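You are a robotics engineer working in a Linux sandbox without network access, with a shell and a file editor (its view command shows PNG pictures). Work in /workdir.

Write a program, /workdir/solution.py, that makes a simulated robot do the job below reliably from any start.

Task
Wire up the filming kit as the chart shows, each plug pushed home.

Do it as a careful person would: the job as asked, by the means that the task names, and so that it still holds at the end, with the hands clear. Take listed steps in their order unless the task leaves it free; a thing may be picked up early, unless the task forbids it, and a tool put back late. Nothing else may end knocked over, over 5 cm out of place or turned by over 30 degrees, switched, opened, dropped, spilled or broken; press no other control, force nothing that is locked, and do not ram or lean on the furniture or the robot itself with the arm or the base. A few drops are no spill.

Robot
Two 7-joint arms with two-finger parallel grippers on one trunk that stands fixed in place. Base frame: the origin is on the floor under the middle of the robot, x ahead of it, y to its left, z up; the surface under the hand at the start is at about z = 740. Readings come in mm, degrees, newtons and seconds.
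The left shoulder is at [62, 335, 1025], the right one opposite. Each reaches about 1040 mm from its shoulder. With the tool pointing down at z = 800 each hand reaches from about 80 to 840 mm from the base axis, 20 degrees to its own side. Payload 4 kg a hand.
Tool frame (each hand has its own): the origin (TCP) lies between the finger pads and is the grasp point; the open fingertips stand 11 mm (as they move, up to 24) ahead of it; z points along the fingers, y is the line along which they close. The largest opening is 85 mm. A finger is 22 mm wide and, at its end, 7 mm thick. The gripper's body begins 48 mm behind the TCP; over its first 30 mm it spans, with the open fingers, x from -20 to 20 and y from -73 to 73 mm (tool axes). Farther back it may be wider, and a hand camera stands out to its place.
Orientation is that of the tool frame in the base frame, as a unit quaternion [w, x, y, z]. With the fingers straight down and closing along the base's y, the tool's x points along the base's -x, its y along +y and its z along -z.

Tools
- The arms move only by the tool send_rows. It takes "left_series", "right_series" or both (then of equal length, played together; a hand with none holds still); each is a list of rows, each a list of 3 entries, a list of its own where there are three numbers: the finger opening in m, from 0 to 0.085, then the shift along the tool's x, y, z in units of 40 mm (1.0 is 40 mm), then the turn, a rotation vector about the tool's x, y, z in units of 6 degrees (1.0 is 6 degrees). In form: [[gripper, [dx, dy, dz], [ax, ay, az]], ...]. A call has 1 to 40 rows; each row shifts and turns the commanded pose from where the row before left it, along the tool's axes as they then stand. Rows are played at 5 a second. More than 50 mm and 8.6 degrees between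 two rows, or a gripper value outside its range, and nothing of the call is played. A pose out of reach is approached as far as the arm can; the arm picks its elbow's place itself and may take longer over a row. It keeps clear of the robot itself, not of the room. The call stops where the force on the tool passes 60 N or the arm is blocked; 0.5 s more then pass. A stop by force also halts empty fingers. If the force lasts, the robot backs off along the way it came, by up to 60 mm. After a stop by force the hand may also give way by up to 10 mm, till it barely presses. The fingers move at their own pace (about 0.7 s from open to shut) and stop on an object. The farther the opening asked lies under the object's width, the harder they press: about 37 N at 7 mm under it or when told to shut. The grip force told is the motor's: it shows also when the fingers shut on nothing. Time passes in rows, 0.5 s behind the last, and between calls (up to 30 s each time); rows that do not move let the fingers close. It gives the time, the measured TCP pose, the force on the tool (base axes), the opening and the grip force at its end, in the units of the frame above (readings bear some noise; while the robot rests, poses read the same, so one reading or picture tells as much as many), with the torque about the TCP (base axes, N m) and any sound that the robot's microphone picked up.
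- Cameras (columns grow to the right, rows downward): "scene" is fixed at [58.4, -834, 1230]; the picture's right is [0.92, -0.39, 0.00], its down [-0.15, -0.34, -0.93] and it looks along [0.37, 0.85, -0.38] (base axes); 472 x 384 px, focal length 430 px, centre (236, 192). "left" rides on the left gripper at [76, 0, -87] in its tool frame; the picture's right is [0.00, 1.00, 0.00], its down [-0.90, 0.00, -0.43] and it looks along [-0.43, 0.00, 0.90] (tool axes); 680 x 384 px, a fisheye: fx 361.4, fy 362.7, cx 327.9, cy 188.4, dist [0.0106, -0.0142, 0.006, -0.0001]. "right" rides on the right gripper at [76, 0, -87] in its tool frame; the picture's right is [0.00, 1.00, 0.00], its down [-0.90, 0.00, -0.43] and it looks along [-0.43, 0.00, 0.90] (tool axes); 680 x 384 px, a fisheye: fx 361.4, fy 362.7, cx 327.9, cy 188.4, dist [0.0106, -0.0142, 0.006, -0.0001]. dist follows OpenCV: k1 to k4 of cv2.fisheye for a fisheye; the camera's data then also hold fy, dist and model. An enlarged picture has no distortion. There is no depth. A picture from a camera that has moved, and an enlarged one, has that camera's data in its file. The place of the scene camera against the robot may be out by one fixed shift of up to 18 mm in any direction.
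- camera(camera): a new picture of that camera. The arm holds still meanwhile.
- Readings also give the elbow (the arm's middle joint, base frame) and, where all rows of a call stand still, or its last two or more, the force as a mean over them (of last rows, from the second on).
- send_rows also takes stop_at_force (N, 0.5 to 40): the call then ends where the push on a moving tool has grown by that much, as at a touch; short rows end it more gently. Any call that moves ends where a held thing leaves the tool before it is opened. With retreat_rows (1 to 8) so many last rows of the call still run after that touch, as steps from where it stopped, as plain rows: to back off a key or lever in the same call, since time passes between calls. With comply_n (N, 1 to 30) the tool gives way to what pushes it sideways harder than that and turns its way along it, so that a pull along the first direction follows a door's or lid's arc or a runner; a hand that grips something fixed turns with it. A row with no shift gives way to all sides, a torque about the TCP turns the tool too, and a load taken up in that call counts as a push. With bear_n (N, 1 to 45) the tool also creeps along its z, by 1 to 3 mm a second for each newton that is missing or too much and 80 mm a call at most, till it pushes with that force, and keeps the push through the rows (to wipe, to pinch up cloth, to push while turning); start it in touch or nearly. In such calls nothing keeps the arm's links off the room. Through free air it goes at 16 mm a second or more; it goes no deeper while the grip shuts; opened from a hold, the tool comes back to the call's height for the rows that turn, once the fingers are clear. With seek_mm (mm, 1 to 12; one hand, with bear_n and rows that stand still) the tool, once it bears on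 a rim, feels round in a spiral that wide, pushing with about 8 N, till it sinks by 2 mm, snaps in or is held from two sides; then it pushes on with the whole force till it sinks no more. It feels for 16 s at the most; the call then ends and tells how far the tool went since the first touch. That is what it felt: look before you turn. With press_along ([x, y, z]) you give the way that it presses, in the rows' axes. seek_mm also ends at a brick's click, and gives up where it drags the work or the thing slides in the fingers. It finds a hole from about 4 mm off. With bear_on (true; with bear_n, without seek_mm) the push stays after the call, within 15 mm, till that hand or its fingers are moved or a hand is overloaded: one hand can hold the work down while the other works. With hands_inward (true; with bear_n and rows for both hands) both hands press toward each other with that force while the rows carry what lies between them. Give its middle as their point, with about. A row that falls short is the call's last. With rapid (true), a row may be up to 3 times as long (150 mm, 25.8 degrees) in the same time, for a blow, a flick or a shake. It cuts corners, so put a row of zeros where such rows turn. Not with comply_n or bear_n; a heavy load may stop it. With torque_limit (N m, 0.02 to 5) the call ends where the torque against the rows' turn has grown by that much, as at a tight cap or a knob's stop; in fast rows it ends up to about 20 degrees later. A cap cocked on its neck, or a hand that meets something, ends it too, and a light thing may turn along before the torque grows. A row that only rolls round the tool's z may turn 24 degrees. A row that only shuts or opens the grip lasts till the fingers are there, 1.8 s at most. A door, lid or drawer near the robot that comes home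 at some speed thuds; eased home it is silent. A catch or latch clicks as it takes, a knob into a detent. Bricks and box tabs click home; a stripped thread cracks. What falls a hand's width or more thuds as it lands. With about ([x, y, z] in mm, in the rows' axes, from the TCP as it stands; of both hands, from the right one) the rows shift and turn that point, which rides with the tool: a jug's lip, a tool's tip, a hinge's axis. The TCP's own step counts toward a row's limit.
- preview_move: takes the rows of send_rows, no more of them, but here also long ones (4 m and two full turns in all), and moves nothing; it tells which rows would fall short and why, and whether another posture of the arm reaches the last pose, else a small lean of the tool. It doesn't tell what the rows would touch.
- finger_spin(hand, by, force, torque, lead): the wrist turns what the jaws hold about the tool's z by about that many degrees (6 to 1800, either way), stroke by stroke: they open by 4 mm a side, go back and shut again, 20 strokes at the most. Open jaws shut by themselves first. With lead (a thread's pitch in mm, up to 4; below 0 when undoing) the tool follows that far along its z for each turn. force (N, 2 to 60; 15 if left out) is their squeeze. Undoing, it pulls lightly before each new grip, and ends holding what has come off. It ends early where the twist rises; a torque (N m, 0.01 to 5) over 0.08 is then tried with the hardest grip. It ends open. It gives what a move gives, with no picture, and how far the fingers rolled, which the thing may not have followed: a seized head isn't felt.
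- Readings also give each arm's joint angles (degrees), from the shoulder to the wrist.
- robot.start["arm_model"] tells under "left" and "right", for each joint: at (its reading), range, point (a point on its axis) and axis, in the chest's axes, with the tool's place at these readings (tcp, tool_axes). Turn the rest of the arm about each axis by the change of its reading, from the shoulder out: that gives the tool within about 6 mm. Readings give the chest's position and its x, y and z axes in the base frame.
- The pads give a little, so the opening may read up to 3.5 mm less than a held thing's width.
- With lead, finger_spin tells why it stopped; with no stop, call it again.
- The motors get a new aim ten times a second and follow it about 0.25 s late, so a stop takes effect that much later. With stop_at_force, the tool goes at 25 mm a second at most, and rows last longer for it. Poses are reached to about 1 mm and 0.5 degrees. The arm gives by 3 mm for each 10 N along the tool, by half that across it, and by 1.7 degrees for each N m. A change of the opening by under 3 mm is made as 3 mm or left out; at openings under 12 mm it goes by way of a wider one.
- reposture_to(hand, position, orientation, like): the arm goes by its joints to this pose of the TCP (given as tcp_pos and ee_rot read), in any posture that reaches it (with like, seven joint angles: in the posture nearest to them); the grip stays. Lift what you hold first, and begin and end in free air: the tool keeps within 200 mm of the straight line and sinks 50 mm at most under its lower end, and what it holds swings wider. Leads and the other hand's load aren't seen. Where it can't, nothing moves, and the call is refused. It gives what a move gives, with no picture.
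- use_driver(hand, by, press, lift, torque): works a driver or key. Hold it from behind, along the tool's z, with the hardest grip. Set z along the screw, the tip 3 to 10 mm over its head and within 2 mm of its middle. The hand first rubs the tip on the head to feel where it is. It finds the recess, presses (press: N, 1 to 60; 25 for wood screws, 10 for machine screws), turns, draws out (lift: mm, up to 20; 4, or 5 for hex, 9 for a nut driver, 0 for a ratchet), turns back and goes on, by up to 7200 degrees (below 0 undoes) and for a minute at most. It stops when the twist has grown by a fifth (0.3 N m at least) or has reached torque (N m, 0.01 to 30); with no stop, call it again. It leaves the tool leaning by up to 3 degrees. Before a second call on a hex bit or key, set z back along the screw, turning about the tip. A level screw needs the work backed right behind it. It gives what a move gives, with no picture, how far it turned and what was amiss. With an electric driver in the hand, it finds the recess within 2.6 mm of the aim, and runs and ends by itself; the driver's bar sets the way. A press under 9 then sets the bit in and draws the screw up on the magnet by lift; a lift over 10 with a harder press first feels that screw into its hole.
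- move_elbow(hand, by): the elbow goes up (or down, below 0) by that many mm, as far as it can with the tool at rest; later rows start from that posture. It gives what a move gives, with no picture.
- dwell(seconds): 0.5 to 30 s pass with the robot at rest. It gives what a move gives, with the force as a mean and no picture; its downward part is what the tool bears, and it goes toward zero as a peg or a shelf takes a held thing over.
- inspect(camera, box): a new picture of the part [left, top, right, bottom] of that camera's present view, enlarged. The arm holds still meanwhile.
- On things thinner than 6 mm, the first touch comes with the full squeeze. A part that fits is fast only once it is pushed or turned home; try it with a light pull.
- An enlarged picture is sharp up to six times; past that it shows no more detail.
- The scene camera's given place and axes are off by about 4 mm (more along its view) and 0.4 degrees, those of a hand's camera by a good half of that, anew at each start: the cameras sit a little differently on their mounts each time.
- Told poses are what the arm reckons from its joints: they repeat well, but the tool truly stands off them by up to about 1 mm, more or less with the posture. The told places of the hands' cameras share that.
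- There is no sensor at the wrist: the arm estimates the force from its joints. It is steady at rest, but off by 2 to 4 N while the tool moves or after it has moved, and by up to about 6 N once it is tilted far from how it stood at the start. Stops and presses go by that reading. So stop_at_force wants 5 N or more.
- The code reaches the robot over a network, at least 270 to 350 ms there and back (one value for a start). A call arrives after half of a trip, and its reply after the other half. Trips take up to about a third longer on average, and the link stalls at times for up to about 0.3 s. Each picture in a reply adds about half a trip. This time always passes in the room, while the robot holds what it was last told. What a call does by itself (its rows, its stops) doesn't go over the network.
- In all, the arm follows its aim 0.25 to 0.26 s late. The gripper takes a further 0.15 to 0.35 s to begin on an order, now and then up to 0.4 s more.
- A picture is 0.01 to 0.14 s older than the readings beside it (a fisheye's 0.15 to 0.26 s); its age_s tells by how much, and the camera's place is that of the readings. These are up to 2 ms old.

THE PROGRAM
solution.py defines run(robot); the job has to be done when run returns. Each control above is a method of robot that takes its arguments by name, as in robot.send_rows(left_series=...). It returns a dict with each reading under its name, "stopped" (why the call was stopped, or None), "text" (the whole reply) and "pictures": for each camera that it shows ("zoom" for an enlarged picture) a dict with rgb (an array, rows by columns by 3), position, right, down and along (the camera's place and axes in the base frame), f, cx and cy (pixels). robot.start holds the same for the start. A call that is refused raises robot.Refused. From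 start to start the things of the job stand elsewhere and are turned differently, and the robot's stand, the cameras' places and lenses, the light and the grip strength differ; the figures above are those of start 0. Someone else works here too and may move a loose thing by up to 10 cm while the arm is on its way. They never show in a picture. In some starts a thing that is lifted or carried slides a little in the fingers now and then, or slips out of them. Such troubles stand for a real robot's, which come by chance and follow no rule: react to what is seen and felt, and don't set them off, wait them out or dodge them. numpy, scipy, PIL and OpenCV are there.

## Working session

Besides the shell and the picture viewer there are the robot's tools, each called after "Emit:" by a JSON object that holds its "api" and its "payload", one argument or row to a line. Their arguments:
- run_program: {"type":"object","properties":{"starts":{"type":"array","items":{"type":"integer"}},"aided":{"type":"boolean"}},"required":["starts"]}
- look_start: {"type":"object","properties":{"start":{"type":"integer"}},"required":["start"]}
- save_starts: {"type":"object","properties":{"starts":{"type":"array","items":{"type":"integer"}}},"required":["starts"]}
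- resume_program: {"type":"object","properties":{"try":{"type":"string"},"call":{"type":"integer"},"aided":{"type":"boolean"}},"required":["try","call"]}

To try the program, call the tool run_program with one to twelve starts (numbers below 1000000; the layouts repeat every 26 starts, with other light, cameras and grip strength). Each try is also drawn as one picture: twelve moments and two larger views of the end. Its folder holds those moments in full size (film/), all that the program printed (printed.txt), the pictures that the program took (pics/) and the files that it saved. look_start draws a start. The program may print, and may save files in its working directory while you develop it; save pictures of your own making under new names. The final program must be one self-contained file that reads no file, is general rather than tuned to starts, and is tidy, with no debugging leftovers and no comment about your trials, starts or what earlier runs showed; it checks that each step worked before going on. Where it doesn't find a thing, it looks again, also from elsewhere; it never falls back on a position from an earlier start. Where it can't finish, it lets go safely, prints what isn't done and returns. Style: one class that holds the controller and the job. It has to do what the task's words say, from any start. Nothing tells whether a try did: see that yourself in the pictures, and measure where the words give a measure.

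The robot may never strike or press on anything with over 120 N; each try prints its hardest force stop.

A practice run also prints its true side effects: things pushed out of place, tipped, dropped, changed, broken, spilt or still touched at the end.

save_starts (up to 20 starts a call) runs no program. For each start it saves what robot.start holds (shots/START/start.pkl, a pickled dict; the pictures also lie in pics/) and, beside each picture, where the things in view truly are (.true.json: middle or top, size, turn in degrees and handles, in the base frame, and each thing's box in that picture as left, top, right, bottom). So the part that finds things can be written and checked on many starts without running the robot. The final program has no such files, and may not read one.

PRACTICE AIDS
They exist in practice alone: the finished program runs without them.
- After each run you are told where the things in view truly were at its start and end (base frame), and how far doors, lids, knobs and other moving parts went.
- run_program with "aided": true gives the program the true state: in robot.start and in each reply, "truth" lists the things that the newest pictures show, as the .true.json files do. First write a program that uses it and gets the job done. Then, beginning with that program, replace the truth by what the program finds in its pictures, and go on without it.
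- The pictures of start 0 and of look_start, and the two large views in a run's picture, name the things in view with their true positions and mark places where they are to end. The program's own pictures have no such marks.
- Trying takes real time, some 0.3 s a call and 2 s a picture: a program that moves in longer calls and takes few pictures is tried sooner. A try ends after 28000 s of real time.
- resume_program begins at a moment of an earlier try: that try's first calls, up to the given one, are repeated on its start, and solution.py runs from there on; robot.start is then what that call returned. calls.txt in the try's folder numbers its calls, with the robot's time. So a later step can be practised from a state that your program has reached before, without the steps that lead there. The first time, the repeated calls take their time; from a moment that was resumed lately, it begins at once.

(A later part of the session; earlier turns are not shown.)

```bash
cd /workdir; cat src/c_ctl.py
```

```text
# ---------------------------------------------------------------- the controller and the job

class Setback(Exception):
    """A step did not work; the hand lets go and the job looks at the table again."""


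class Wiring:
    def __init__(self, robot):
        self.robot = robot
        self.reply = robot.start
        self.aim = {hand: self.pose(hand) for hand in SIDE}
        self.opening = dict.fromkeys(SIDE, 85.0)
        self.lens = {hand: make_view(robot.start["pictures"][hand]) for hand in SIDE}
        self.mount = {hand: compose(invert(self.pose(hand)), (lens.eye, lens.axes)) for hand, lens in self.lens.items()}
        self.face = self.middle = self.edge = None      # x of the devices' fronts, y of the kit, x of the table's edge
        self.ports = {}         # port: its place, as surveyed
        self.sighted = {}       # (hand, port): its place as that hand's camera sees it from close by
        self.seated = {}        # port: the hand that plugged it
        self.failures = []      # (colour, place) of each take that came to nothing

    # ------------------------------------------------------------ moving

    def pose(self, hand):
        w, x, y, z = self.reply[hand + "_ee_rot"]
        return np.array(self.reply[hand + "_tcp_pos"], float), Rotation.from_quat([x, y, z, w]).as_matrix()

    def width(self, hand):
        return self.reply[hand + "_width"]

    def play(self, hand, poses, **options):
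        """One call that takes the hand through the poses, one a row."""
        rows = []
        for pose in poses:
            place, axes = self.aim[hand]
            rows.append([self.opening[hand] / 1000, (axes.T @ (pose[0] - place) / 40).tolist(),
                         (turn_between(axes, pose[1]) / 6).tolist()])
            self.aim[hand] = pose
        self.reply = self.robot.send_rows(**{hand + "_series": rows}, **options)
        if self.reply["stopped"]:
            self.aim[hand] = self.pose(hand)

    def follow(self, hand, poses, **options):
        """Go along the poses through free air. Tells whether the hand got to the last of them."""
        for first in range(0, len(poses), 40):
            self.play(hand, poses[first:first + 40], **options)
            (place, axes), (true_place, true_axes) = self.aim[hand], self.pose(hand)
            shift, twist = true_place - place, turn_between(axes, true_axes)
            if self.reply["stopped"] or np.linalg.norm(shift) > 4 or np.linalg.norm(twist) > 2.5:
                self.aim[hand] = self.pose(hand)
                return False
            self.aim[hand] = place + 0.3 * shift, axes @ turn(twist, 0.3)
        return True

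    def move(self, hand, pose, step=35.0, **options):
        """Go straight to a pose nearby."""
        swing = wrap(heading(pose[1]) - heading(self.aim[hand][1]))
        return self.follow(hand, between(self.aim[hand], pose, swing, step), **options)

    def grip(self, hand, opening):
        self.opening[hand] = min(opening, 85.0)
        self.play(hand, [self.aim[hand]])

    def reposture(self, hand):
        """Bring an arm, high over its own side, into the posture in which its wrist has the most room."""
        for attempt in range(2):
            for x, y, z in product((420, 520, 340), (300, 420, 200), (1130, 1220)):
                pose = np.array([x, SIDE[hand] * y, z], float), tool_axes(0, 10)
                *vector, scalar = Rotation.from_matrix(pose[1]).as_quat().tolist()
                try:
                    self.reply = self.robot.reposture_to(hand=hand, position=pose[0].tolist(), orientation=[scalar, *vector],
                                                         like=posture(hand, pose, 1.0).tolist())
                except self.robot.Refused:
                    continue
                self.aim[hand] = self.pose(hand)
                return
            self.move(hand, (np.array([480.0, SIDE[hand] * 330.0, 1150.0]), self.aim[hand][1]))
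        raise Setback(f"the {hand} arm found no way into its working posture")

    def spread_elbow(self, hand):
        """Bring the elbow back out to the side, where the wrist has room to turn."""
        place, axes = self.pose(hand)
        elbow = elbow_place(hand, place - axes[:, 2] * WRIST_TO_TCP)
        if elbow is not None and self.reply[hand + "_elbow"][2] > elbow[2] + 30:
            self.reply = self.robot.move_elbow(hand=hand, by=float(elbow[2] - self.reply[hand + "_elbow"][2]))
            self.aim[hand] = self.pose(hand)

    def off_devices(self, pose, opening, margin=4.0):
        corners = pose[0] + hand_corners(opening) @ pose[1].T
        return not np.any((corners[:, 0] > self.face - margin) & (corners[:, 2] < KIT_TOP))

    def off_seated(self, pose, opening):
        """Whether the hand can come down to this pose without meeting a seated plug or the start of its cable."""
        if not self.seated:
            return True
        shadow = np.array([self.ports[port] - [back, 0, down] for port in self.seated
                           for back in range(5, 70, 10) for down in range(-5, 50, 10)])
        local, boxes = ((shadow - pose[0]) @ pose[1])[:, None], hand_boxes(opening)
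        return not np.any(np.all((local > boxes[:, 0] - 11) & (local < boxes[:, 1] + 11), axis=2))

    def route(self, hand, start, goal, margin):
        """Poses from start to goal that the arm can follow, `margin` off the devices; None if there are none."""
        def passable(poses):
            last = posture(hand, start, 1.0)
            for pose in poses:
                joints = posture(hand, pose, 1.0)
                if joints is None or (last is not None and np.abs(joints - last)[4:].max() > 90):
                    return False
                last = joints
            least = min(margin, *(self.face - (end[0] + corners @ end[1].T)[:, 0].max() for end in (start, goal)))
            return all(self.off_devices(pose, self.opening[hand], least - 1) for pose in poses)

        corners = hand_corners(self.opening[hand])
        short = wrap(heading(goal[1]) - heading(start[1]))
        swings = (short, short - 360 * np.sign(short))
        for rise, swing in product((0, 70, 150), swings):
            direct = between(start, goal, swing)
            if rise == 0 and passable(direct):
                return direct
            for back, along, part in product((130, 170, 100, 220), (0.5, 0, 1), (0.5, 1, 0)):
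                y = start[0][1] + along * (goal[0][1] - start[0][1])
                via = (np.array([self.face - back, y, max(start[0][2], goal[0][2]) + rise]),
                       turn(UP, swing * part) @ start[1])
                poses = between(start, via, swing * part) + between(via, goal, swing * (1 - part))
                if passable(poses):
                    return poses
        return None

    def rest_pose(self, hand):
        return np.array([400.0, SIDE[hand] * 470.0, 1100.0]), tool_axes(0, 0)

    def travel(self, hand, goal, opening=None):
        """Take the empty hand to a pose: up, across above the leads, and down."""
        if opening is not None:
            self.opening[hand] = min(opening, 85.0)
        for last_try in (False, True):
            start = self.aim[hand]
            level = CLEAR_Z if np.linalg.norm((goal[0] - start[0])[:2]) > 40 else 0.0
            start_top, goal_top = (shifted(end, UP * max(0.0, level - end[0][2])) for end in (start, goal))
            across = self.route(hand, start_top, goal_top, 25.0)
            if across and self.follow(hand, between(start, start_top, 0) + across + between(goal_top, goal, 0)):
                return
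            if last_try:
                raise Setback(f"the {hand} arm did not get there")
            self.move(hand, shifted(self.aim[hand], UP * max(0.0, KIT_TOP + 100 - self.aim[hand][0][2])))
            self.reposture(hand)

    def make_room(self, hand, *places):
        """Send the other arm to rest if this hand is to work near it."""
        other = "left" if hand == "right" else "right"
        nearest = max(SIDE[other] * place[1] for place in places)
        here, rest = self.aim[other][0], self.rest_pose(other)
        if SIDE[other] * here[1] - nearest < 380 and np.linalg.norm(here - rest[0]) > 30:
            self.travel(other, rest)

    def carry(self, hand, goal):
        """Lift what the hand holds, take it across low over the table and lower it to the goal."""
        start = self.aim[hand]
        start_top, goal_top = (shifted(end, UP * max(0.0, CARRY_Z - end[0][2])) for end in (start, goal))
        across = self.route(hand, start_top, goal_top, 60.0)
        if not across:
            raise Setback("no way to carry it there")
        poses = between(start, start_top, 0) + across + between(goal_top, goal, 0)
        if not self.follow(hand, poses, stop_at_force=SNAG_FORCE):
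            raise Setback(f"the carry ended early ({self.reply['stopped']})")

    def let_go(self, hand):
        """Set down whatever the hand may hold, open it and raise it."""
        if self.opening[hand] == 0:
            if self.width(hand) > 2:
                place, axes = self.aim[hand] = self.pose(hand)
                if place[2] > PORT_Z:
                    self.move(hand, (np.r_[min(place[0], self.face - 120), place[1:]], axes), stop_at_force=SNAG_FORCE)
                place, axes = self.aim[hand]
                drop = (place + axes @ FINGER_HEEL)[2] - TABLE_Z - 2
                self.move(hand, shifted(self.aim[hand], -UP * drop), stop_at_force=8)
            self.grip(hand, self.width(hand) + 12)
        self.move(hand, shifted(self.aim[hand], UP * max(0.0, CLEAR_Z - self.aim[hand][0][2])), step=20)

    # ------------------------------------------------------------ looking

    def zoom(self, hand, point, radius):
        """An enlarged picture from a hand's camera of what lies within `radius` of a point."""
        eye, axes = compose(self.pose(hand), self.mount[hand])
        seen, lens = (point - eye) @ axes, self.lens[hand]
        off_axis = np.hypot(seen[0], seen[1]) + 1e-6
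        pixel = lens.centre + lens.focal * np.arctan2(off_axis, seen[2]) * seen[:2] / off_axis
        size = np.array(lens.rgb.shape[1::-1])
        half = int(min(lens.focal * np.arctan(radius / np.linalg.norm(seen)), size[1] / 2))
        pixel = np.clip(pixel, half, size - half).astype(int)
        return self.enlarge(hand, [*(pixel - half), *(pixel + half)])

    def enlarge(self, hand, box):
        return make_view(self.robot.inspect(camera=hand, box=[int(side) for side in box])["pictures"]["zoom"])

    def wide_view(self, hand):
        rows, columns = self.lens[hand].rgb.shape[:2]
        return self.enlarge(hand, [0.09 * columns, 0, 0.88 * columns, rows])

    def survey(self):
        """Find the row of ports. They are told apart by their order."""
        self.face, plates = 10000.0, []
        for x, y in ((400, 230), (470, 300), (470, 170), (380, 380)):
            for hand, side in SIDE.items():
                self.travel(hand, (np.array([x, side * y, 1040.0]), tool_axes(0, 22)))
                view = self.wide_view(hand)
                plates += [place for place in merge(find_plates(view), 12) if fit_plate([view], place)[1] > 0.6]
            face = np.median([plate[0] for plate in plates]) if plates else 0.0
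            row = merge([np.array([face, plate[1], PORT_Z]) for plate in plates if abs(plate[0] - face) < 20], 22)
            if len(row) == len(PORTS):
                self.ports = dict(zip(PORTS, sorted(row, key=lambda place: -place[1])))
                self.face, self.middle, self.edge = face, np.mean([place[1] for place in row]), face - 280
                return True
        return False

    def plan_of(self, view, low, high, level):
        bare = (self.edge + 15, self.middle - 500), (self.face - 30, self.middle + 500)
        return map_table(view, np.maximum(low, (self.edge - 60, -np.inf)), np.minimum(high, (self.face + 8, np.inf)),
                         level, bare)

    def loose_plugs(self, plan, colour):
        """The plugs of a colour on a plan that lie on the table and are not seated ones."""
        homes = [self.ports[port] - AHEAD * HALF_BODY for port in CHART[colour] if port in self.seated]
        ghosts = [plan.eye + (home - plan.eye) * (TABLE_Z + 5 - plan.eye[2]) / (PORT_Z - plan.eye[2]) for home in homes]
        plugs = [plug for plug in find_plugs(plan, colour)
                 if all(np.linalg.norm(plug.pose[0] - ghost) > 25 for ghost in ghosts)]
        for plug in plugs:
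            plug.plan = plan
        return plugs

    def overview(self, stray):
        """Plans of both halves of the table, from viewpoints shifted by `stray`."""
        plans = []
        for hand in sorted(SIDE, key=lambda hand: SIDE[hand] * (self.aim[hand][0][1] - self.middle)):
            place = np.array([self.face - 140, self.middle + SIDE[hand] * 230, 1090.0]) + stray
            self.travel(hand, (place, tool_axes(0, 0)), 85)
            plans.append(self.plan_of(self.wide_view(hand), (-np.inf, place[1] - 390), (np.inf, place[1] + 390), TABLE_Z + 5))
        self.edge = np.mean([plan.low[0] + np.argmax(plan.table.mean(1) > 0.5) for plan in plans])
        for plan in plans:
            self.trim(plan)
        return plans

    def trim(self, plan):
        """Strike from a plan what lies beyond the table's edge."""
        for mask in plan.leads.values():
            mask[:max(0, int(self.edge + 2 - plan.low[0]))] = False

    def sight_port(self, hand, port):
        """Measure a port with the camera of the hand that is to plug it, held as it will be held then."""
        if (hand, port) not in self.sighted:
            place, views = self.ports[port], []
            for offset in ((-45, 0, 85), (-75, 0, 25)):
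                self.travel(hand, (place + offset, tool_axes(0, TILT)), 50)
                views.append(self.zoom(hand, place, 40))
            seen = [plate for plate in merge(find_plates(views[0]), 12) if abs(plate[1] - place[1]) < 15]
            place, share = fit_plate(views, seen[0] if seen else place)
            if share < 0.6:
                raise Setback(f"{port} is not in plain sight")
            self.sighted[hand, port] = place
        return self.sighted[hand, port]

    def gap_at(self, hand, port, colour):
        """How far the plug in a port stands off its plate; None if no plug shows there."""
        home = self.sighted[hand, port] - AHEAD * HALF_BODY
        view = self.zoom(hand, home - AHEAD * 5, 42)
        fits = [fit_plug([view], colour, (home - AHEAD * gap, np.eye(3)), (6, 1.5, 0.3, 1, 1.5, 3)) for gap in (0, 6)]
        pose, share = max(fits, key=lambda fit: fit[1])
        return home[0] - pose[0][0] if share > 0.45 else None
```

```bash
cd /workdir; cat src/d_job.py src/e_plug.py
```

```text
    # ------------------------------------------------------------ choosing what to do

    def free_ports(self, colour):
        return [port for port in CHART[colour] if port not in self.seated]

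    def can_plug(self, hand, port):
        return all(posture(hand, (self.ports[port] + offset, tool_axes(0, TILT))) is not None
                   for offset in ((-15, 0, 22), (-65, 0, 22), (-45, 0, 85)))

    def within_cable(self, colour, place, spare):
        return all(np.linalg.norm(self.ports[port] - place) < CABLE - spare
                   for port in CHART[colour] if port in self.seated)

    def grasps(self, hand, plan, colour, pose, wide, skews):
        """The ways in which a hand can take a plug or a stretch of cable, the best first.

        A grasp is square if it holds a plug so that it can go into a port; any other serves to move it.
        """
        others = np.any([mask for name, mask in plan.leads.items() if name != colour], axis=0)
        anything = others | plan.leads[colour]
        found = []
        for skew, flip, tilt, room in product(skews, (0, 180), (TILT, 38.0), (7.0, 4.5)):
            square = skew == 0 and flip == 0 and tilt == TILT and wide > 6
            opening = wide / np.cos(np.radians(skew)) + 20 * np.tan(np.radians(abs(skew))) + 2 * room
            level = turn(UP, heading(pose[1]) + skew + flip)
            heel = pose[0] - level[:, 0] * (11.5 if square else 6.0 if tilt == TILT else 1.0)
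            heel[2] = TABLE_Z + (0.8 if wide > 6 else 0.3)
            axes = level @ tool_axes(0, tilt)
            tool = heel - axes @ FINGER_HEEL, axes
            if not (self.off_devices(tool, opening) and self.off_seated(tool, opening)):
                continue
            if posture(hand, tool) is None or posture(hand, shifted(tool, UP * (CLEAR_Z - tool[0][2]))) is None:
                continue
            landing, swept = (heel + np.array(list(product(np.arange(-3, 17, 2.0), np.r_[across, -across], (0,)))) @ level.T
                              for across in (opening / 2 + np.arange(-1, 9, 1.5), np.arange(0, opening / 2, 1.5)))
            crowd = look_up(plan, anything, landing).mean() + look_up(plan, others, swept).mean()
            cost = 150 * crowd + 0.25 * abs(skew) + flip / 30 + 0.3 * (tilt - TILT) + (7 - room)
            found.append(SimpleNamespace(hand=hand, tool=tool, opening=opening, cost=cost,
                                         square=square and crowd < 0.04))
        return sorted(found, key=lambda grasp: grasp.cost - 20 * grasp.square)

    def port_for(self, plug, partner):
        """The port for a plug: such that its lead does not cross itself, or the farther one if both are far."""
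        ports = sorted(self.free_ports(plug.colour), key=lambda port: abs(self.ports[port][1] - plug.pose[0][1]))
        if partner is None or len(ports) == 1:
            return ports[0]
        far = [min(abs(self.ports[port][1] - end.pose[0][1]) for port in ports) > 200 for end in (plug, partner)]
        if any(far):
            return max(ports, key=lambda port: abs(self.ports[port][1] - partner.pose[0][1]))
        on_left = (plug.pose[0] - partner.pose[0]) @ (plug.pose[1][:, 1] + partner.pose[1][:, 1]) > 0
        return max(ports, key=lambda port: self.ports[port][1] * (1 if on_left else -1))

    def failures_near(self, colour, place):
        return sum(name == colour and np.linalg.norm((spot - place)[:2]) < 30 for name, spot in self.failures)

    def choose(self, plans):
        """The most promising next step, as (cost, action, colour, place, arguments)."""
        steps = []
        for rank, colour in enumerate(CHART):
            wanted, plugs = len(self.free_ports(colour)), []
            if not wanted:
                continue
            for plug in sorted((plug for plan in plans for plug in self.loose_plugs(plan, colour)),
                               key=lambda plug: np.linalg.norm(plug.pose[0] - plug.plan.eye) / 2000 - plug.score):
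                if len(plugs) < wanted and all(np.linalg.norm(plug.pose[0] - other.pose[0]) > 18 for other in plugs):
                    plugs.append(plug)
            order = 10 * rank + 8 * wanted
            for plug in plugs:
                place = plug.pose[0]
                port = self.port_for(plug, next((other for other in plugs if other is not plug), None))
                cost = order + 25 * self.failures_near(colour, place) + 100 * max(0, 0.85 - plug.score)
                cost += 0.01 * abs(self.ports[port][1] - place[1]) - 60 * (place[0] > self.face - 85)
                for hand in SIDE:
                    for grasp in self.grasps(hand, plug.plan, colour, plug.pose, PLUGS[colour].wide, SKEWS)[:1]:
                        direct = grasp.square and self.can_plug(hand, port)
                        extra = grasp.cost + 15 * (not direct) - 0.01 * SIDE[hand] * self.ports[port][1]
                        steps.append((cost + extra, self.take_plug, colour, place, (plug, grasp, port, plans)))
                steps.append((order + 55 - 60 * (place[0] > self.face - 85) + 12 * self.failures_near(colour, place),
                              self.drag_out, colour, place, (colour, place, plans, False)))
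            if len(plugs) < wanted:
                place = self.lost_end(colour, plugs, plans)
                if place is not None:
                    steps.append((order + 40 + 25 * self.failures_near(colour, place),
                                  self.drag_out, colour, place, (colour, place, plans, True)))
        return min(steps, key=lambda step: step[0], default=None)

    def lost_end(self, colour, plugs, plans):
        """Where a lead whose plug does not show is likeliest to have it: off the table or by the devices."""
        cells = np.vstack([np.argwhere(cv2.blur(np.float32(plan.leads[colour]), (5, 5)) > 0.5) + plan.low for plan in plans])
        known = [plug.pose[0][:2] for plug in plugs] + [self.ports[port][:2] for port in CHART[colour] if port in self.seated]
        if not len(cells):
            return None
        apart = np.min([np.linalg.norm(cells - end, axis=1) for end in known] or [np.full(len(cells), 100.0)], axis=0)
        inside = np.minimum(cells[:, 0] - self.edge, self.face - cells[:, 0])
        likely = 0.1 * apart - np.minimum(inside, 40) - 100 * (apart < 70)
        return np.r_[cells[likely.argmax()], TABLE_Z]

    def spot_for(self, hand, plug, port, held, plans):
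        """The tool's pose at which to set a plug down, in the clear and so that it can be taken square."""
        lying = [cv2.distanceTransform(np.uint8(~np.any([mask for name, mask in plan.leads.items() if name != plug.colour
                                                         or self.free_ports(name) != [port]], axis=0)), cv2.DIST_L2, 3)
                 for plan in plans]
        spots = []
        for x, y, yaw in product(np.arange(self.edge + 60, self.face - 105, 20.0), np.arange(-400, 401, 25.0),
                                 (0, -30, 30, -60, 60)):
            pose = np.array([x, self.middle + y, plug.pose[0][2]]), turn(UP, yaw)
            plan, free = min(zip(plans, lying), key=lambda pair: abs(pair[0].eye[1] - pose[0][1]))
            room = look_up(plan, free, pose[0] + np.outer((-25, -8, 8, 25), pose[1][:, 0])).min()
            cost = (0.15 * abs(yaw) + 0.08 * np.linalg.norm(pose[0] - plug.pose[0]) + 2 * max(0, 32 - room)
                    + 0.06 * abs(pose[0][1] - self.ports[port][1]) + 0.1 * abs(self.face - 130 - x)
                    + 30 * self.failures_near(plug.colour, pose[0]))
            if self.within_cable(plug.colour, pose[0], 60):
                spots.append((cost, pose))
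        takers = [taker for taker in SIDE if self.can_plug(taker, port)]
        for _, pose in sorted(spots, key=lambda spot: spot[0]):
            tool = compose(pose, invert(held))
            retake = pose[0] + pose[1] @ [-10, 0, 22], pose[1] @ tool_axes(0, TILT)
            if (all(posture(hand, shifted(tool, UP * rise)) is not None for rise in (0, 120))
                    and self.off_devices(tool, 45, 15) and self.off_seated(tool, 45)
                    and any(all(posture(taker, shifted(retake, shift)) is not None
                                for shift in (-25 * AHEAD, 25 * AHEAD, 120 * UP)) for taker in takers)):
                return tool
        raise Setback("no room to set the plug down")

    # ------------------------------------------------------------ the steps

    def close_look(self, hand, plug):
        """Find a plug again from just above it. Gives the plug and the picture."""
        place = plug.pose[0]
        view = self.zoom(hand, place, 75)
        plan = self.plan_of(view, place[:2] - 80, place[:2] + 80, place[2])
        self.trim(plan)
        near = [seen for seen in self.loose_plugs(plan, plug.colour) if np.linalg.norm(seen.pose[0] - place) < 35]
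        if not near:
            raise Setback("the plug is not where it was seen")
        seen = min(near, key=lambda seen: np.linalg.norm(seen.pose[0] - place) - 50 * seen.score)
        seen.pose, seen.share = fit_plug([view], plug.colour, seen.pose, (5, 5, 1, 1, 1.5, 10))
        return seen, view

    def come_down(self, grasp):
        """Lower the open fingers to a grasp, stopping at a touch."""
        hand = grasp.hand
        self.opening[hand] = grasp.opening
        if not self.move(hand, shifted(grasp.tool, UP * 30), step=15, stop_at_force=12):
            raise Setback("something is in the way")
        self.move(hand, grasp.tool, step=3, stop_at_force=7)
        if self.pose(hand)[0][2] > grasp.tool[0][2] + 6:
            raise Setback("the fingers met something")

    def take_plug(self, plug, grasp, port, plans):
        """Take a loose plug and put it into its port, or else to where it can be taken better."""
        hand, colour, kind = grasp.hand, plug.colour, PLUGS[plug.colour]
        self.make_room(hand, plug.pose[0], self.ports[port])
        if grasp.square and self.can_plug(hand, port):
            self.sight_port(hand, port)
        for _ in range(3):
            self.travel(hand, shifted(grasp.tool, UP * HOVER), max(grasp.opening, 40))
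            self.spread_elbow(hand)
            plug, above = self.close_look(hand, plug)
            options, before = self.grasps(hand, plug.plan, colour, plug.pose, kind.wide, SKEWS), grasp
            if not options:
                raise Setback("the plug can't be taken as it lies")
            grasp = options[0]
            if np.linalg.norm(turn_between(before.tool[1], grasp.tool[1])) < 12:
                break
        self.travel(hand, shifted(grasp.tool, UP * HOVER), grasp.opening)
        self.come_down(grasp)
        pose, share = fit_plug([above, self.zoom(hand, plug.pose[0], 36)], colour, plug.pose, (6, 4, 4, 3, 5, 5))
        self.grip(hand, 0)
        if self.width(hand) < 0.5 * kind.thick:
            raise Setback("the fingers shut on nothing")
        held = compose(invert(self.pose(hand)), pose)
        if grasp.square and share > 0.5 and abs(self.width(hand) - kind.wide + 0.5) < 2.5 and (hand, port) in self.sighted:
            held, share = self.look_in_hand(hand, colour, held, (1.5, 4, 0.5, 1, 1, 5), centred=True)
            if share > 0.45:
                self.plug_in(hand, colour, port, held)
                return
        self.failures.append((colour, plug.pose[0]))
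        place, axes = self.pose(hand)
        flip = 180 * (abs(wrap(heading(axes) - heading(plug.pose[1]))) > 90)
        held = compose(invert((place, axes)), (plug.pose[0], turn(UP, heading(axes) + flip)))
        self.set_down(hand, self.spot_for(hand, plug, port, held, plans))

    def set_down(self, hand, tool):
        self.make_room(hand, tool[0])
        self.carry(hand, shifted(tool, UP * 25))
        self.move(hand, shifted(tool, UP * 1.0), step=4, stop_at_force=7)
        self.grip(hand, self.width(hand) + 14)

    def look_in_hand(self, hand, colour, held, spread, centred=False):
        """A held plug's pose in the tool frame, starting from `held`, and the share of its outline that fits."""
        tool = self.pose(hand)
        view = self.zoom(hand, compose(tool, held)[0] - 2 * compose(tool, held)[1][:, 0], 34)
        guesses = [compose(held, (LEFT * side, np.eye(3))) for side in ((0, -3, 3) if centred else (0,))]
        pose, share = max((fit_plug([view], colour, compose(tool, guess), spread, gripped=True) for guess in guesses),
                          key=lambda fit: fit[1])
        return compose(invert(tool), pose), share

    def drag_out(self, colour, place, plans, hidden):
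        """Draw a plug that can't be taken into the open by its cable."""
        plan = min(plans, key=lambda plan: abs(plan.eye[1] - place[1]))
        self.failures.append((colour, place))
        stretch, grasp = self.cable_grasp(colour, plan, place, 45 * (not hidden), SIDE)
        hand = grasp.hand
        self.make_room(hand, stretch[0])
        self.travel(hand, shifted(grasp.tool, UP * HOVER), max(grasp.opening, 40))
        self.spread_elbow(hand)
        close = self.plan_of(self.zoom(hand, stretch[0], 60), stretch[0][:2] - 50, stretch[0][:2] + 50, TABLE_Z + 2)
        self.trim(close)
        stretch, grasp = self.cable_grasp(colour, close, stretch[0], 0, [hand])
        self.travel(hand, shifted(grasp.tool, UP * HOVER), grasp.opening)
        self.come_down(grasp)
        self.grip(hand, 0)
        if self.width(hand) < 1:
            raise Setback("the fingers missed the cable")
        trailing = place - AHEAD * 100 * (hidden and place[0] < self.edge + 30)
        length = np.linalg.norm((trailing - stretch[0])[:2])
        goals = []
        for x, y in product(np.arange(self.edge + 40, self.face - 80, 25.0), np.arange(-300, 301, 30.0)):
            shift = np.array([x - stretch[0][0], y, 0])
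            end, tool = dragged(trailing, stretch[0], shift, length), shifted(grasp.tool, shift)
            slack = min(CABLE - length - 30, CABLE) if not hidden else 0
            taut = any(np.linalg.norm(self.ports[port] - stretch[0] - shift) >
                       max(slack, np.linalg.norm(self.ports[port] - stretch[0]))
                       for port in CHART[colour] if port in self.seated)
            if (not taut and abs(stretch[0][1] + y - self.middle) < 480 and self.off_devices(tool, 30, 15)
                    and self.off_seated(tool, 30)
                    and all(posture(hand, shifted(tool, UP * rise)) is not None for rise in (0, 120))):
                cost = max(0, end[0] - self.face + 120) + max(0, self.edge + 90 - end[0]) + 0.1 * np.linalg.norm(shift)
                goals.append((cost + 100 * (np.linalg.norm(end - trailing) < 50), tool))
        if not goals:
            raise Setback("no room to draw the cable")
        self.set_down(hand, min(goals, key=lambda goal: goal[0])[1])

    def cable_grasp(self, colour, plan, place, beyond, hands):
        """A stretch of cable near a place, but farther than `beyond`, that one of the hands can take; and how."""
        cells = np.argwhere(plan.leads[colour]) + plan.low
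        apart = np.linalg.norm(cells - place[:2], axis=1)
        tried, found = [], []
        for cell, distance in sorted(zip(cells, apart), key=lambda pair: pair[1]):
            if distance < beyond or any(np.linalg.norm(cell - other) < 10 for other in tried):
                continue
            if found and 0.15 * distance > min(cost for cost, _, _ in found):
                break
            tried.append(cell)
            near = cells[np.linalg.norm(cells - cell, axis=1) < 12]
            if len(near) < 40:
                continue
            spreads, directions = np.linalg.eigh(np.cov(near.T))
            if spreads[0] > 5 or spreads[1] < 25:
                continue
            stretch = np.r_[near.mean(0), TABLE_Z + 2], turn(UP, np.degrees(np.arctan2(*directions[::-1, 1])))
            for hand in hands:
                for grasp in self.grasps(hand, plan, colour, stretch, 4.5, (0, -30, 30))[:1]:
                    found.append((grasp.cost + 0.15 * distance - 0.02 * SIDE[hand] * cell[1] + 15, stretch, grasp))
        if not found:
            raise Setback(f"the {colour} cable can't be taken either")
        return min(found, key=lambda option: option[0])[1:]

PLUG_IN

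    # ------------------------------------------------------------ the job

    def recheck(self):
        """Look at every seated plug once more, and strike from the list those that are not home."""
        for port, hand in sorted(self.seated.items(), key=lambda item: (item[1], PORTS.index(item[0]))):
            colour = next(colour for colour, ports in CHART.items() if port in ports)
            self.make_room(hand, self.ports[port])
            self.travel(hand, (self.ports[port] + [-45, 0, 85], tool_axes(0, TILT)), 50)
            if not self.make_sure(hand, port, colour):
                del self.seated[port]

    def attempt(self, action, *arguments):
        """Do a step, and leave both hands empty and raised however it went. Tells whether it worked."""
        try:
            action(*arguments)
            return True
        except (Setback, self.robot.Refused) as reason:
            print(f"Setback: {reason}.")
            return False
        finally:
            for hand in SIDE:
                if self.aim[hand][0][2] < CLEAR_Z - 5:
                    self.let_go(hand)

    def run(self):
        for hand in sorted(SIDE, key=lambda hand: -SIDE[hand] * self.aim[hand][0][1]):
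            self.reposture(hand)
        if not self.survey():
            print("Not done: the ports were not all found.")
            return
        wanted = [port for ports in CHART.values() for port in ports]
        stray = np.zeros(3)
        for number in range(MOST_STEPS):
            if len(self.seated) == len(wanted):
                if self.attempt(self.recheck) and len(self.seated) == len(wanted):
                    break
                continue
            step = self.choose(self.overview(stray))
            if step is not None and self.attempt(step[1], *step[4]):
                stray = np.zeros(3)
                continue
            if step is not None:
                self.failures.append(step[2:4])
            stray = np.array([25 * np.cos(2.4 * number) - 10, 50 * np.sin(2.4 * number), 0])
        for hand in SIDE:
            self.attempt(self.travel, hand, self.rest_pose(hand), 85)
        missing = [port for port in wanted if port not in self.seated]
        print(f"Not done: no plug is home in {', '.join(missing)}." if missing else "All eight plugs are home.")


def run(robot):
    Wiring(robot).run()
    def tool_for(self, hand, port, held, gap):
        """The tool's pose that holds the plug in line with a port, its body `gap` short of the plate."""
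        return compose((self.sighted[hand, port] - AHEAD * (HALF_BODY + gap), np.eye(3)), invert(held))

    def plug_in(self, hand, colour, port, held):
        kind = PLUGS[colour]
        self.carry(hand, self.tool_for(hand, port, held, kind.tip + 25))
        held, share = self.look_in_hand(hand, colour, held, (2, 1, 1, 1, 2, 3))
        self.push(hand, colour, port, held)
        self.grip(hand, kind.wide + 14)
        self.move(hand, shifted(self.aim[hand], np.array([-8, 0, 40.0])), step=12)
        if self.make_sure(hand, port, colour):
            self.seated[port] = hand
        else:
            raise Setback(f"the {colour} plug did not go home in {port}")

    def make_sure(self, hand, port, colour):
        gap = self.gap_at(hand, port, colour)
        return gap is not None

    def give(self, hand):
        """How far the tool yields, in mm and degrees about the base axes, for each newton that it pushes ahead."""
        model, chest = self.robot.start["arm_model"][hand], np.array(self.robot.start["chest axes"]).T
        spin, shift, axes, points = chest, np.array(self.robot.start["chest position"]), [], []
        for at, now, point, axis in zip(model["at"], self.reply[hand + "_joint angles"], model["point"], model["axis"]):
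            axes.append(spin @ axis)
            points.append(spin @ point + shift)
            spin = spin @ turn(axis, now - at)
            shift = points[-1] - spin @ point
        place, tool = self.pose(hand)
        torques = np.einsum("ij,ij->i", np.cross(place + tool[:, 2] * 23 - points, -AHEAD), axes) / 1000
        yields = np.array(axes) * (torques / JOINT_STIFFNESS)[:, None]
        linear = np.cross(yields, place - points).sum(0) - 0.05 * AHEAD - 0.27 * tool[:, 2] * tool[0, 2]
        return linear, np.degrees(yields.sum(0) + 0.008 * np.cross(tool[:, 2] * 0.023, -AHEAD))

    def push(self, hand, colour, port, held):
        kind = PLUGS[colour]
        mouth = self.sighted[hand, port]
        near = self.tool_for(hand, port, held, kind.tip + 4)
        self.move(hand, self.tool_for(hand, port, held, kind.tip + 14), step=6)
        self.move(hand, near, step=3)
        off = (self.aim[hand][0] - self.pose(hand)[0]) * [0, 1, 1]
        linear, angular = self.give(hand)
        print('   give', (linear * 20), (angular * 20), off, np.round(self.reply[hand + '_joint angles']))
        f0 = np.array(self.reply[hand + "_ft_force"])
        def gap():
            p = compose(self.pose(hand), held)
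            return mouth[0] - (p[0] + p[1][:, 0] * 15)[0]
        def pressing(gap, force, probe=np.zeros(4)):
            place, axes = self.tool_for(hand, port, held, gap)
            rock = turn([0, *probe[2:]], 1.0)
            place, axes = mouth + rock @ (place - mouth) + [0, *probe[:2]], rock @ axes
            return place + off - linear * force, turn(angular, -force) @ axes
        def show(tag):
            p = compose(self.pose(hand), held)
            f = np.array(self.reply[hand + "_ft_force"]) - f0
            print('   push', (p[0] + p[1][:, 0] * 15 - mouth).round(1), turn_between(np.eye(3), p[1]).round(1), f.round(0), 'SNAP' * ('heard' in self.reply['text']), tag, self.reply['stopped'] or '')
            return 'heard' in self.reply['text']
        self.play(hand, between(self.aim[hand], pressing(kind.tip + 1, 0), 0, 2))
        force = 3
        probes = [s * np.eye(4)[i] * 1.5 for i in range(4) for s in (1, -1)]
        np.random.shuffle(probes); k = 0; tried = 0
        for _ in range(45):
            g = gap()
            if force >= 15 and tried < 8 and g > 2:
                pr = probes[k % 8]; k += 1; tried += 1
                self.play(hand, [pressing(g, force, pr)] * 3)
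                tag = 'P' + 'yzpw'[np.abs(pr).argmax()] + '+-'[int(pr.sum() < 0)]
            else:
                self.play(hand, between(self.aim[hand], pressing(g, force), 0, 2) + [pressing(g, force)] * 2); tag = ''
            if show(tag) or self.reply['stopped']: break
            if g - gap() > 0.7: tried = 0
            elif force < 15 or tried >= 8 or g <= 2: force += 3
            if force > 27: break
        self.play(hand, between(self.aim[hand], self.pose(hand), 0, 5))
```

```bash
cd /workdir; cat src/b_vis.py; cat dev/pp.py
```

```text
# ---------------------------------------------------------------- pictures

def make_view(picture):
    return SimpleNamespace(rgb=picture["rgb"], eye=np.array(picture["position"], float), focal=picture["f"],
                           axes=np.array([picture["right"], picture["down"], picture["along"]], float).T,
                           centre=np.array([picture["cx"], picture["cy"]], float))


def project(view, points):
    seen = (np.asarray(points, float) - view.eye) @ view.axes
    return seen[..., :2] / np.maximum(seen[..., 2:], 1e-3) * view.focal + view.centre


def back_project(view, pixels, axis, level):
    """Where the rays of these pixels meet the plane on which coordinate `axis` equals `level`."""
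    flat = (np.asarray(pixels, float) - view.centre) / view.focal
    rays = np.concatenate([flat, np.ones_like(flat[..., :1])], -1) @ view.axes.T
    return view.eye + rays * (level - view.eye[axis]) / rays[..., axis:axis + 1]


def find_edges(image, pixels, normals, reach):
    """For each pixel, the steepest drop of the image within `reach` along its normal: (places, drops)."""
    steps = np.arange(-reach, reach, 0.5)
    lines = pixels[:, None] + steps[None, :, None] * normals[:, None]
    profile = map_coordinates(image, [lines[..., 1], lines[..., 0]], order=1, mode="nearest")
    gap = max(2, int(reach / 4))
    drops, steps = profile[:, :-gap] - profile[:, gap:], (steps[:-gap] + steps[gap:]) / 2
    top = drops.max(1)
    weights = np.maximum(drops - 0.5 * top[:, None], 0) + 1e-9
    weights *= np.abs(steps - steps[drops.argmax(1)][:, None]) <= gap / 2 + 1.5
    return pixels + ((weights * steps).sum(1) / weights.sum(1))[:, None] * normals, top


def fit_outline(views, images, outline, pose, spread, reaches):
    """Fit a thing's pose so that its outline lies on the edges of the images.

    `outline(view, pose)` gives points in the thing's frame and their outward normals in the picture; `spread`
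    tells how far it may lie off `pose`, along and about its own axes. Gives the pose and the share that fits.
    """
    def moved(change):
        return compose(pose, (change[:3], turn(change[3:], 1.0)))

    def misses(change):
        place, axes = moved(change)
        return np.concatenate([((project(view, place + points @ axes.T) - edges) * normals).sum(1) / scale
                               for view, scale, points, normals, edges in matches])

    def cost(change):
        miss = misses(change) / (reach / 6)
        return np.r_[np.sign(miss) * np.sqrt(np.log1p(miss ** 2)), 2 * change / np.asarray(spread)]

    change = np.zeros(6)
    for reach in reaches:
        place, axes = moved(change)
        matches, sought = [], 0
        for view, image in zip(views, images):
            scale = view.focal / np.linalg.norm(place - view.eye)
            points, normals = outline(view, (place, axes))
            edges, drops = find_edges(image, project(view, place + points @ axes.T), normals, max(reach * scale, 3))
            clear = drops > 0.04
            matches.append((view, scale, points[clear], normals[clear], edges[clear]))
            sought += len(points)
        change = least_squares(cost, change, method="lm", max_nfev=200).x
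    return moved(change), np.sum(np.abs(misses(change)) < 0.25) / max(sought, 1)


def find_plates(view):
    """The middles of the port plates in a picture: light rectangles of the right size at the ports' height."""
    grey = cv2.GaussianBlur(cv2.cvtColor(view.rgb, cv2.COLOR_RGB2GRAY), (0, 0), 0.6)
    found = []
    for level in (60, 75, 90, 110, 135, 160):
        for contour in cv2.findContours((grey > level).astype(np.uint8), cv2.RETR_LIST, cv2.CHAIN_APPROX_NONE)[0]:
            pixels = contour[:, 0].astype(float)
            cut = pixels.min() < 1 or np.any(pixels.max(0) > np.array(grey.shape[::-1]) - 2)
            if cut or len(pixels) < 24 or cv2.contourArea(contour, True) > 0:
                continue
            face = back_project(view, pixels.mean(0), 2, PORT_Z)[0]
            if face < view.eye[0] + 40:
                continue
            rim = back_project(view, pixels, 0, face)[:, 1:]
            size = np.ptp(rim, axis=0)
            if np.all(np.abs(size / PLATE - 1) < 0.22) and cv2.contourArea(np.float32(rim)) > 0.83 * size.prod():
                found.append(np.r_[face, rim.min(0) + size / 2])
    return found


def merge(points, radius):
    """One point for each cluster of points."""
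    merged = []
    while points:
        near = [np.linalg.norm(point - points[0]) < radius for point in points]
        merged.append(np.median([point for point, close in zip(points, near) if close], axis=0))
        points = [point for point, close in zip(points, near) if not close]
    return merged


def fit_plate(views, middle):
    """The middle of a port's plate, and the share of its rim that fits."""
    def rim(view, pose):
        points, outward = [], []
        for sign, (this, other) in product((-1, 1), ((0, 1), (1, 0))):
            for along in np.linspace(-1, 1, 20) * (PLATE[other] / 2 - 3):
                outward.append(sign * (LEFT, UP)[this])
                points.append(outward[-1] * PLATE[this] / 2 + along * (LEFT, UP)[other])
        points = np.array(points)
        tangents = project(view, pose[0] + points + np.cross(AHEAD, outward)) - project(view, pose[0] + points)
        normals = tangents[:, ::-1] * [1, -1]
        return points, normals / np.linalg.norm(normals, axis=1)[:, None]

    images = [cv2.GaussianBlur(np.float32(cv2.cvtColor(view.rgb, cv2.COLOR_RGB2GRAY)) / 255, (0, 0), 1.0)
              for view in views]
    pose, share = fit_outline(views, images, rim, (middle, np.eye(3)), (8, 8, 8, 0.3, 0.3, 0.3), (4, 2.5, 1.2, 0.6))
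    return pose[0], share


def plug_solids(colour):
    """Points whose convex hulls are a plug's body, its strain relief, and what may hide the edges of these."""
    def ring(along, radius):
        angles = np.arange(24) * np.pi / 12
        return np.c_[np.full(24, along), radius * np.cos(angles), radius * np.sin(angles)]

    kind = PLUGS[colour]
    if kind.round:
        radius = kind.wide / 2 - 0.05
        body = np.vstack([ring(HALF_BODY, radius), ring(0.8 - HALF_BODY, radius), ring(-HALF_BODY, radius - 0.8)])
    else:
        ball = np.array(list(product(range(3), repeat=3))[1:], float)
        corner = [HALF_BODY, kind.wide / 2, kind.thick / 2] + 1.5 * (ball / np.linalg.norm(ball, axis=1)[:, None] - 1)
        body = np.vstack([corner * signs for signs in product((-1, 1), repeat=3)])
    solids = [body, np.vstack([ring(-15, 3.75), ring(-25, 3.0)]), np.vstack([ring(-25, 2.6), ring(-45, 4.5)])]
    if colour == "white":
        solids.append(np.array(list(product((HALF_BODY, HALF_BODY + kind.tip), (-4.2, 4.2), (-1.3, 1.3)))))
    return solids


def fit_plug(views, colour, pose, spread, gripped=False):
    """A plug's pose from its silhouette, and the share of the silhouette that fits."""
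    solids = plug_solids(colour)

    def silhouette(view, pose):
        scale = view.focal / np.linalg.norm(pose[0] - view.eye)
        pixels = [np.float32(project(view, pose[0] + solid @ pose[1].T)) for solid in solids]
        hulls = [cv2.convexHull(part, returnPoints=False)[:, 0] for part in pixels]
        points, normals = [], []
        for part in (0, 1):
            loop = np.r_[hulls[part], hulls[part][0]]
            sides = np.diff(pixels[part][loop], axis=0)
            lengths = np.linalg.norm(sides, axis=1) + 1e-9
            runs = np.r_[0, np.cumsum(lengths)]
            for run in np.arange(0.3 * scale, runs[-1], 0.7 * scale):
                side = np.searchsorted(runs, run) - 1
                share = (run - runs[side]) / lengths[side]
                pixel = pixels[part][loop[side]] + share * sides[side]
                point = solids[part][loop[side]] * (1 - share) + solids[part][loop[side + 1]] * share
                normal = sides[side, ::-1] * [1, -1] / lengths[side]
                covered = any(cv2.pointPolygonTest(pixels[other][hulls[other]], pixel.tolist(), True) > -0.5 * scale
                              for other in range(len(solids)) if other != part)
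                in_pads = gripped and part == 0 and abs(normal[0]) > 0.7 and abs(point[0]) < HALF_BODY - 2
                if not (covered or in_pads):
                    points.append(point)
                    normals.append(normal)
        return np.reshape(points, (-1, 3)), np.reshape(normals, (-1, 2))

    def tint(view):
        red, green, blue = np.moveaxis(cv2.GaussianBlur(np.float32(view.rgb), (0, 0), 1.0), -1, 0)
        return {"red": (red - np.maximum(green, blue)) / (red + 25),
                "yellow": (np.minimum(red, 1.3 * green) - blue) / (red + 25),
                "blue": (blue - red) / (blue + 25),
                "white": red / 255}[colour]

    return fit_outline(views, [tint(view) for view in views], silhouette, pose, spread, (4, 2.5, 1.5, 0.8, 0.5))


def map_table(view, low, high, level, bare):
    """A plan of the table between two corners, a pixel a mm, telling where each lead's colour shows.

    `bare` is the box (low and high corner) in which the table's own colour is sampled.
    """
    low, high = np.floor(low), np.ceil(high)
    xs, ys = np.meshgrid(np.arange(low[0], high[0]), np.arange(low[1], high[1]), indexing="ij")
    pixels = np.float32(project(view, np.dstack([xs, ys, np.full_like(xs, level)])))
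    blur = max(0.5, 0.4 * view.focal / (view.eye[2] - level))
    plan = cv2.remap(cv2.GaussianBlur(np.float32(view.rgb), (0, 0), blur), pixels, None, cv2.INTER_LINEAR) + 1
    lit = plan.max(2) > 50
    sample = lit & (xs > bare[0][0]) & (xs < bare[1][0]) & (ys > bare[0][1]) & (ys < bare[1][1])
    usual = np.median(plan[sample] if sample.sum() > 200 else plan.reshape(-1, 3), axis=0)
    red, green, blue = np.moveaxis(plan / usual, -1, 0)
    table = lit & (np.abs(red / blue - 1) < 0.13) & (np.abs(green / blue - 1) < 0.1) & (green > 0.5)
    shade = np.inf
    for _ in range(2):
        table &= green < 1.1 * shade
        total, count = (cv2.GaussianBlur(np.float32(layer), (0, 0), 18) + 0.02 for layer in (green * table, table))
        shade = total / count
    pale = (red > 1.04 * blue) | (plan.min(2) > 225)
    leads = {"red": (green < 0.62 * red) & (blue > 0.6 * green) & (red > 0.35),
             "yellow": (blue < 0.66 * red) & (blue < 0.7 * green) & (green > 0.62 * red) & (red > 0.45),
             "blue": (red < 0.7 * blue) & (blue > 0.3),
             "white": (green > 1.1 * shade) & (blue > 1.02 * shade) & pale & (red < 1.4 * blue)}
    return SimpleNamespace(low=low, eye=view.eye, leads=leads, table=table)


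def look_up(plan, layer, points):
    """A layer of a plan at base-frame points; 0 off the plan."""
    cells = np.moveaxis(np.asarray(points)[..., :2] - plan.low, -1, 0)
    return map_coordinates(layer, cells.reshape(2, -1), np.float32, order=1).reshape(cells.shape[1:])


def find_plugs(plan, colour):
    """The plugs of one colour on a plan, best first: a body of the right size with a cable at one end."""
    kind, own = PLUGS[colour], plan.leads[colour]
    others = np.any([mask for name, mask in plan.leads.items() if name != colour], axis=0)
    others = cv2.dilate(np.uint8(others), np.ones((3, 3))) > 0
    shown = cv2.GaussianBlur(np.float32(np.where(own, 1.0, 0.5 * others)), (0, 0), 0.8)
    cells = np.argwhere(cv2.blur(shown * (cv2.blur(np.float32(own), (15, 15)) > 0.15), (7, 7)) > 0.6)
    cells = cells[cells.sum(1) % 2 == 0] + plan.low
    edge = kind.wide / 2
    features = ((1.0, product(np.linspace(-12, 12, 7), (2 - edge, 0, edge - 2))),
                (0.6, product((-19, -23, -27), (0,))),
                (-0.5, product((-9, 0, 9), (-edge - 4.5, edge + 4.5))),
                (-0.4, product((-24, -29), (-7.5, 7.5))),
                (-0.6, product((19, 23, 27) if colour != "white" else (26, 29), (-2, 0, 2))))
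    features = [(weight, np.array(list(spots), float)) for weight, spots in features]
    yaws = np.arange(-180, 180, 7.5)
    scores = np.zeros((len(cells), len(yaws)))
    for index, yaw in enumerate(yaws if len(cells) else ()):
        axes = turn(UP, yaw)[:2, :2]
        for weight, spots in features:
            scores[:, index] += weight * look_up(plan, shown, cells[:, None] + spots @ axes.T).mean(1) / 1.6
    plugs = []
    while scores.size and scores.max() > 0.7:
        cell, index = np.unravel_index(scores.argmax(), scores.shape)
        place = np.r_[cells[cell], TABLE_Z + kind.thick / 2]
        plugs.append(SimpleNamespace(colour=colour, pose=(place, turn(UP, yaws[index])), score=scores.max()))
        apart = (cells - cells[cell]) @ plugs[-1].pose[1][:2, :2]
        scores[(np.abs(apart[:, 0] + 10) < 34) & (np.abs(apart[:, 1]) < edge + 3)] = 0
    return plugs
import sys,re
for f in sys.argv[1:]:
    cur=''
    for l in open(f):
        if ' push ' in l:
            n=[[float(x) for x in g.split()] for g in re.findall(r'\[([^\]]*)\]',l)]
            cur+=f" {n[0][0]:.1f}:{-n[2][0]:.0f}"+'!'*('SNAP' in l)+''.join(f'({a})' for a in re.findall(r' P(\w[+-])',l)); last=n
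        elif ' gap ' in l: print(cur,'| yz',last[0][1:],'F',last[2],'\n    ->',l.strip()); cur=''
```

```bash
cd /workdir; python3 dev/pp.py runs/011_start*/log.txt | cut -c1-420; grep -h -E "Setback|SHORT|set_down" runs/011_start*/log.txt | cut -c1-300
```

```text
 -12.6:1 -11.0:2 -10.4:4 -9.2:7 -7.6:4 -6.6:6 -6.3:6 -5.5:12 -5.5:12 -4.8:13 -4.8:13 -4.4:16(y+) -4.2:16(p+) -4.0:14(z+) -2.7:14(p-) -1.5:15!(w+) | yz [-0.0, -0.3] F [-15.0, 0.0, -1.0] 
    -> 107   gap CAMERA MIC 2.46 z11 T[ 584. -191.  790.] 1 90
 -14.0:-1 -12.5:2 -12.0:4 -11.4:6 -10.9:9 -7.8:9 -7.4:13 -7.0:16(y+) -6.4:17(z-) -6.2:16(p-) -6.2:15(y-) -6.2:15(z+) -5.9:15(w+) -6.1:14(p+) -5.7:15(w-) -5.8:16 -5.7:20 -5.1:22 -3.9:25 -1.8:25(y+) 2.2:21! | yz [-0.0, 1.2] F [-21.0, 3.0, -2.0] 
    -> 165   gap CAMERA MIC 0.74 z15 T[535. -90. 790.] 0 90
 -13.8:-0 -11.8:1 -11.5:2 -9.9:4 -8.1:4 -7.7:6 -6.8:8 -6.0:9 -5.9:10 -5.3:13 -3.0:12(w-) -1.1:13!(y+) | yz [0.5, 0.5] F [-13.0, 0.0, 2.0] 
    -> 276   gap RECEIVER OUT 1.54 z28 T[ 535. -250.  790.] 0 90
 -13.7:-0 -12.2:0 -10.9:1 -9.4:2 -8.9:3 -7.2:5 -6.5:6 -4.9:8 -5.0:12 -4.5:14 -2.6:12(z-) -2.1:15(w-) -1.3:16(w+) -0.9:16 0.3:18 0.7:19 2.4:21! | yz [0.3, 0.2] F [-21.0, 4.0, -1.0] 
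    -> 238   gap RECEIVER OUT -0.21 z22 T[ 535. -250.  790.] 0 89
 -13.2:1 -12.8:2 -11.8:4 -11.3:6 -8.8:5 -8.1:7 -8.0:7 -7.5:11 -6.8:14(p+) -6.2:16(w-) -6.3:17(z-) -6.2:16(p-) -6.1:15(y+) -6.1:15(z+) -5.9:16(w+) -6.1:14(y-) -5.9:16(p+) -5.9:19 -5.9:20 -1.8:16! | yz [-0.6, 0.9] F [-16.0, 1.0, -5.0] 
    -> 187   gap CAMERA MIC 0.89 z19 T[ 585. -190.  790.] 0 90
 -13.2:-0 -11.6:0 -10.5:3 -10.1:4 -9.3:5 -9.1:6 -7.0:5 -6.4:7 -5.3:10 -5.4:11 -4.7:14(z-) -4.5:14(y+) -4.1:14(p-) -4.2:14(w+) -3.8:14(y-) -3.8:14(w-) -3.8:14(z+) -3.8:15(p+) -3.3:16(z-) -2.1:16 -1.4:16(y+) -0.5:16! | yz [0.5, 0.4] F [-16.0, -1.0, -1.0] 
    -> 274   gap RECEIVER OUT 0.98 z28 T[ 584. -350.  790.] 0 90
 -12.9:1 -12.6:2 -11.7:4 -11.4:5 -10.6:7 -8.1:4 -7.6:8 -6.9:11 -6.8:12 -6.6:15(p-) -6.2:14(w-) -6.2:14(y+) -6.0:15(y-) -6.0:14(z+) -5.9:15(p+) -6.0:15(w+) -5.7:14(z-) -5.6:17 -5.1:19 -1.1:16! | yz [-0.0, 1.1] F [-16.0, -2.0, -1.0] 
    -> 112   gap RECEIVER OUT 0.85 z11 T[ 485. -450.  790.] 0 90
 -13.8:0 -12.0:-0 -10.3:1 -9.7:3 -8.6:5 -8.3:6 -8.1:8 -4.9:8 -4.5:12 -4.0:15(w+) -3.7:15(y-) -3.9:16(p+) -3.5:13(z+) -3.2:16(z-) -2.8:12(p-) -2.7:15(w-) -2.8:15(y+) -2.8:17 -2.7:19 1.3:16! | yz [-0.3, -0.3] F [-16.0, -1.0, -2.0] 
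    -> 235   gap CAMERA MIC 0.62 z24 T[ 484. -290.  791.] 0 89
 -9.2:0 -7.4:2 -6.5:3 -5.6:4 -5.3:4 -4.5:6 -4.5:6 -3.4:9 -2.9:10 -1.7:10 -0.3:9 0.8:9! | yz [-1.1, 0.8] F [-9.0, 1.0, 1.0] 
    -> 320   gap LIGHT POWER -0.89 z33 T[484. 244. 790.] 1 89
 -7.3:-0 -6.0:2 -5.6:3 -4.4:5 -4.4:6 -4.0:9 -3.1:11 -2.7:12 -2.0:15(p+) -1.6:16(z-) -1.5:16 -1.4:19 2.3:16! | yz [0.3, -0.6] F [-16.0, -2.0, -5.0] 
    -> 104   gap MONITOR VIDEO -0.39 z11 T[484.5 -30.  791. ] 0 88
 -7.6:-0 -5.4:2 -4.9:3 -4.3:6 -4.0:9 -3.7:14 -2.3:14(p+) -2.3:16(w+) -2.2:16(p-) -2.1:18(z-) -2.0:16(z+) -2.0:18(w-) -2.0:18 -1.9:22 1.8:18! | yz [0.2, -0.5] F [-18.0, -4.0, -4.0] 
    -> 243   gap CAMERA VIDEO -0.07 z25 T[ 484.5 -140.   791. ] 0 88
154   set_down w 20.8 [445.1 -18.7 767.5] -150
197   set_down w 2.0 [ 365.9 -315.1  767.1] 75
238   set_down w 2.8 [ 439.8 -261.5  767.1] 56
58   set_down w 20.9 [ 370.3 -124.1  767.7] 0
191   set_down w 11.5 [429.8   0.9 768.9] 0
59   set_down w 21.1 [425.2 151.1 767.9] 0
99   set_down w 2.9 [363.5 -45.  767.1] 90
140   set_down w 12.0 [425.3 -80.7 767.7] 60
54   set_down w 12.0 [398.4 -94.5 768.1] 0
96   set_down w 11.3 [389.3   4.  773.1] 150
96 Setback: no way to carry it there.
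98   SHORT left [ 545.8 -241.   768. ] -46 [ 545.8 -240.9  773.1] -46 [ 28.  67. -46.  81. -78. -33. -78.] None [-1.1, 3.7, 9.4] 42 clock: 98.0 left_tcp_pos: [545.8, -240.9, 773.1] left_ee_rot: [0.304, 0.371, 0.868, -0.131] left_ft_force: [-1.1, 3.7, 9.4] left_wrist_torque: [-0.32, 0.33, -0.56] left
102   SHORT left [ 545.8 -240.9  880. ] -46 [ 547.1 -239.7  869.3] -46 [ 25.  59. -51.  79. -95. -38. -61.] None [2.1, 3.4, -2.9] 44 clock: 101.9 left_tcp_pos: [547.1, -239.7, 869.3] left_ee_rot: [0.3, 0.372, 0.869, -0.129] left_ft_force: [2.1, 3.4, -2.9] left_wrist_torque: [-0.48, 0.33, -0.67] left
141   set_down w 35.8 [376.7 -97.2 768.7] 0
134   set_down w 12.2 [383.7 100.4 770.6] 120
273   set_down w 2.6 [288.   21.  767.1] -12
```

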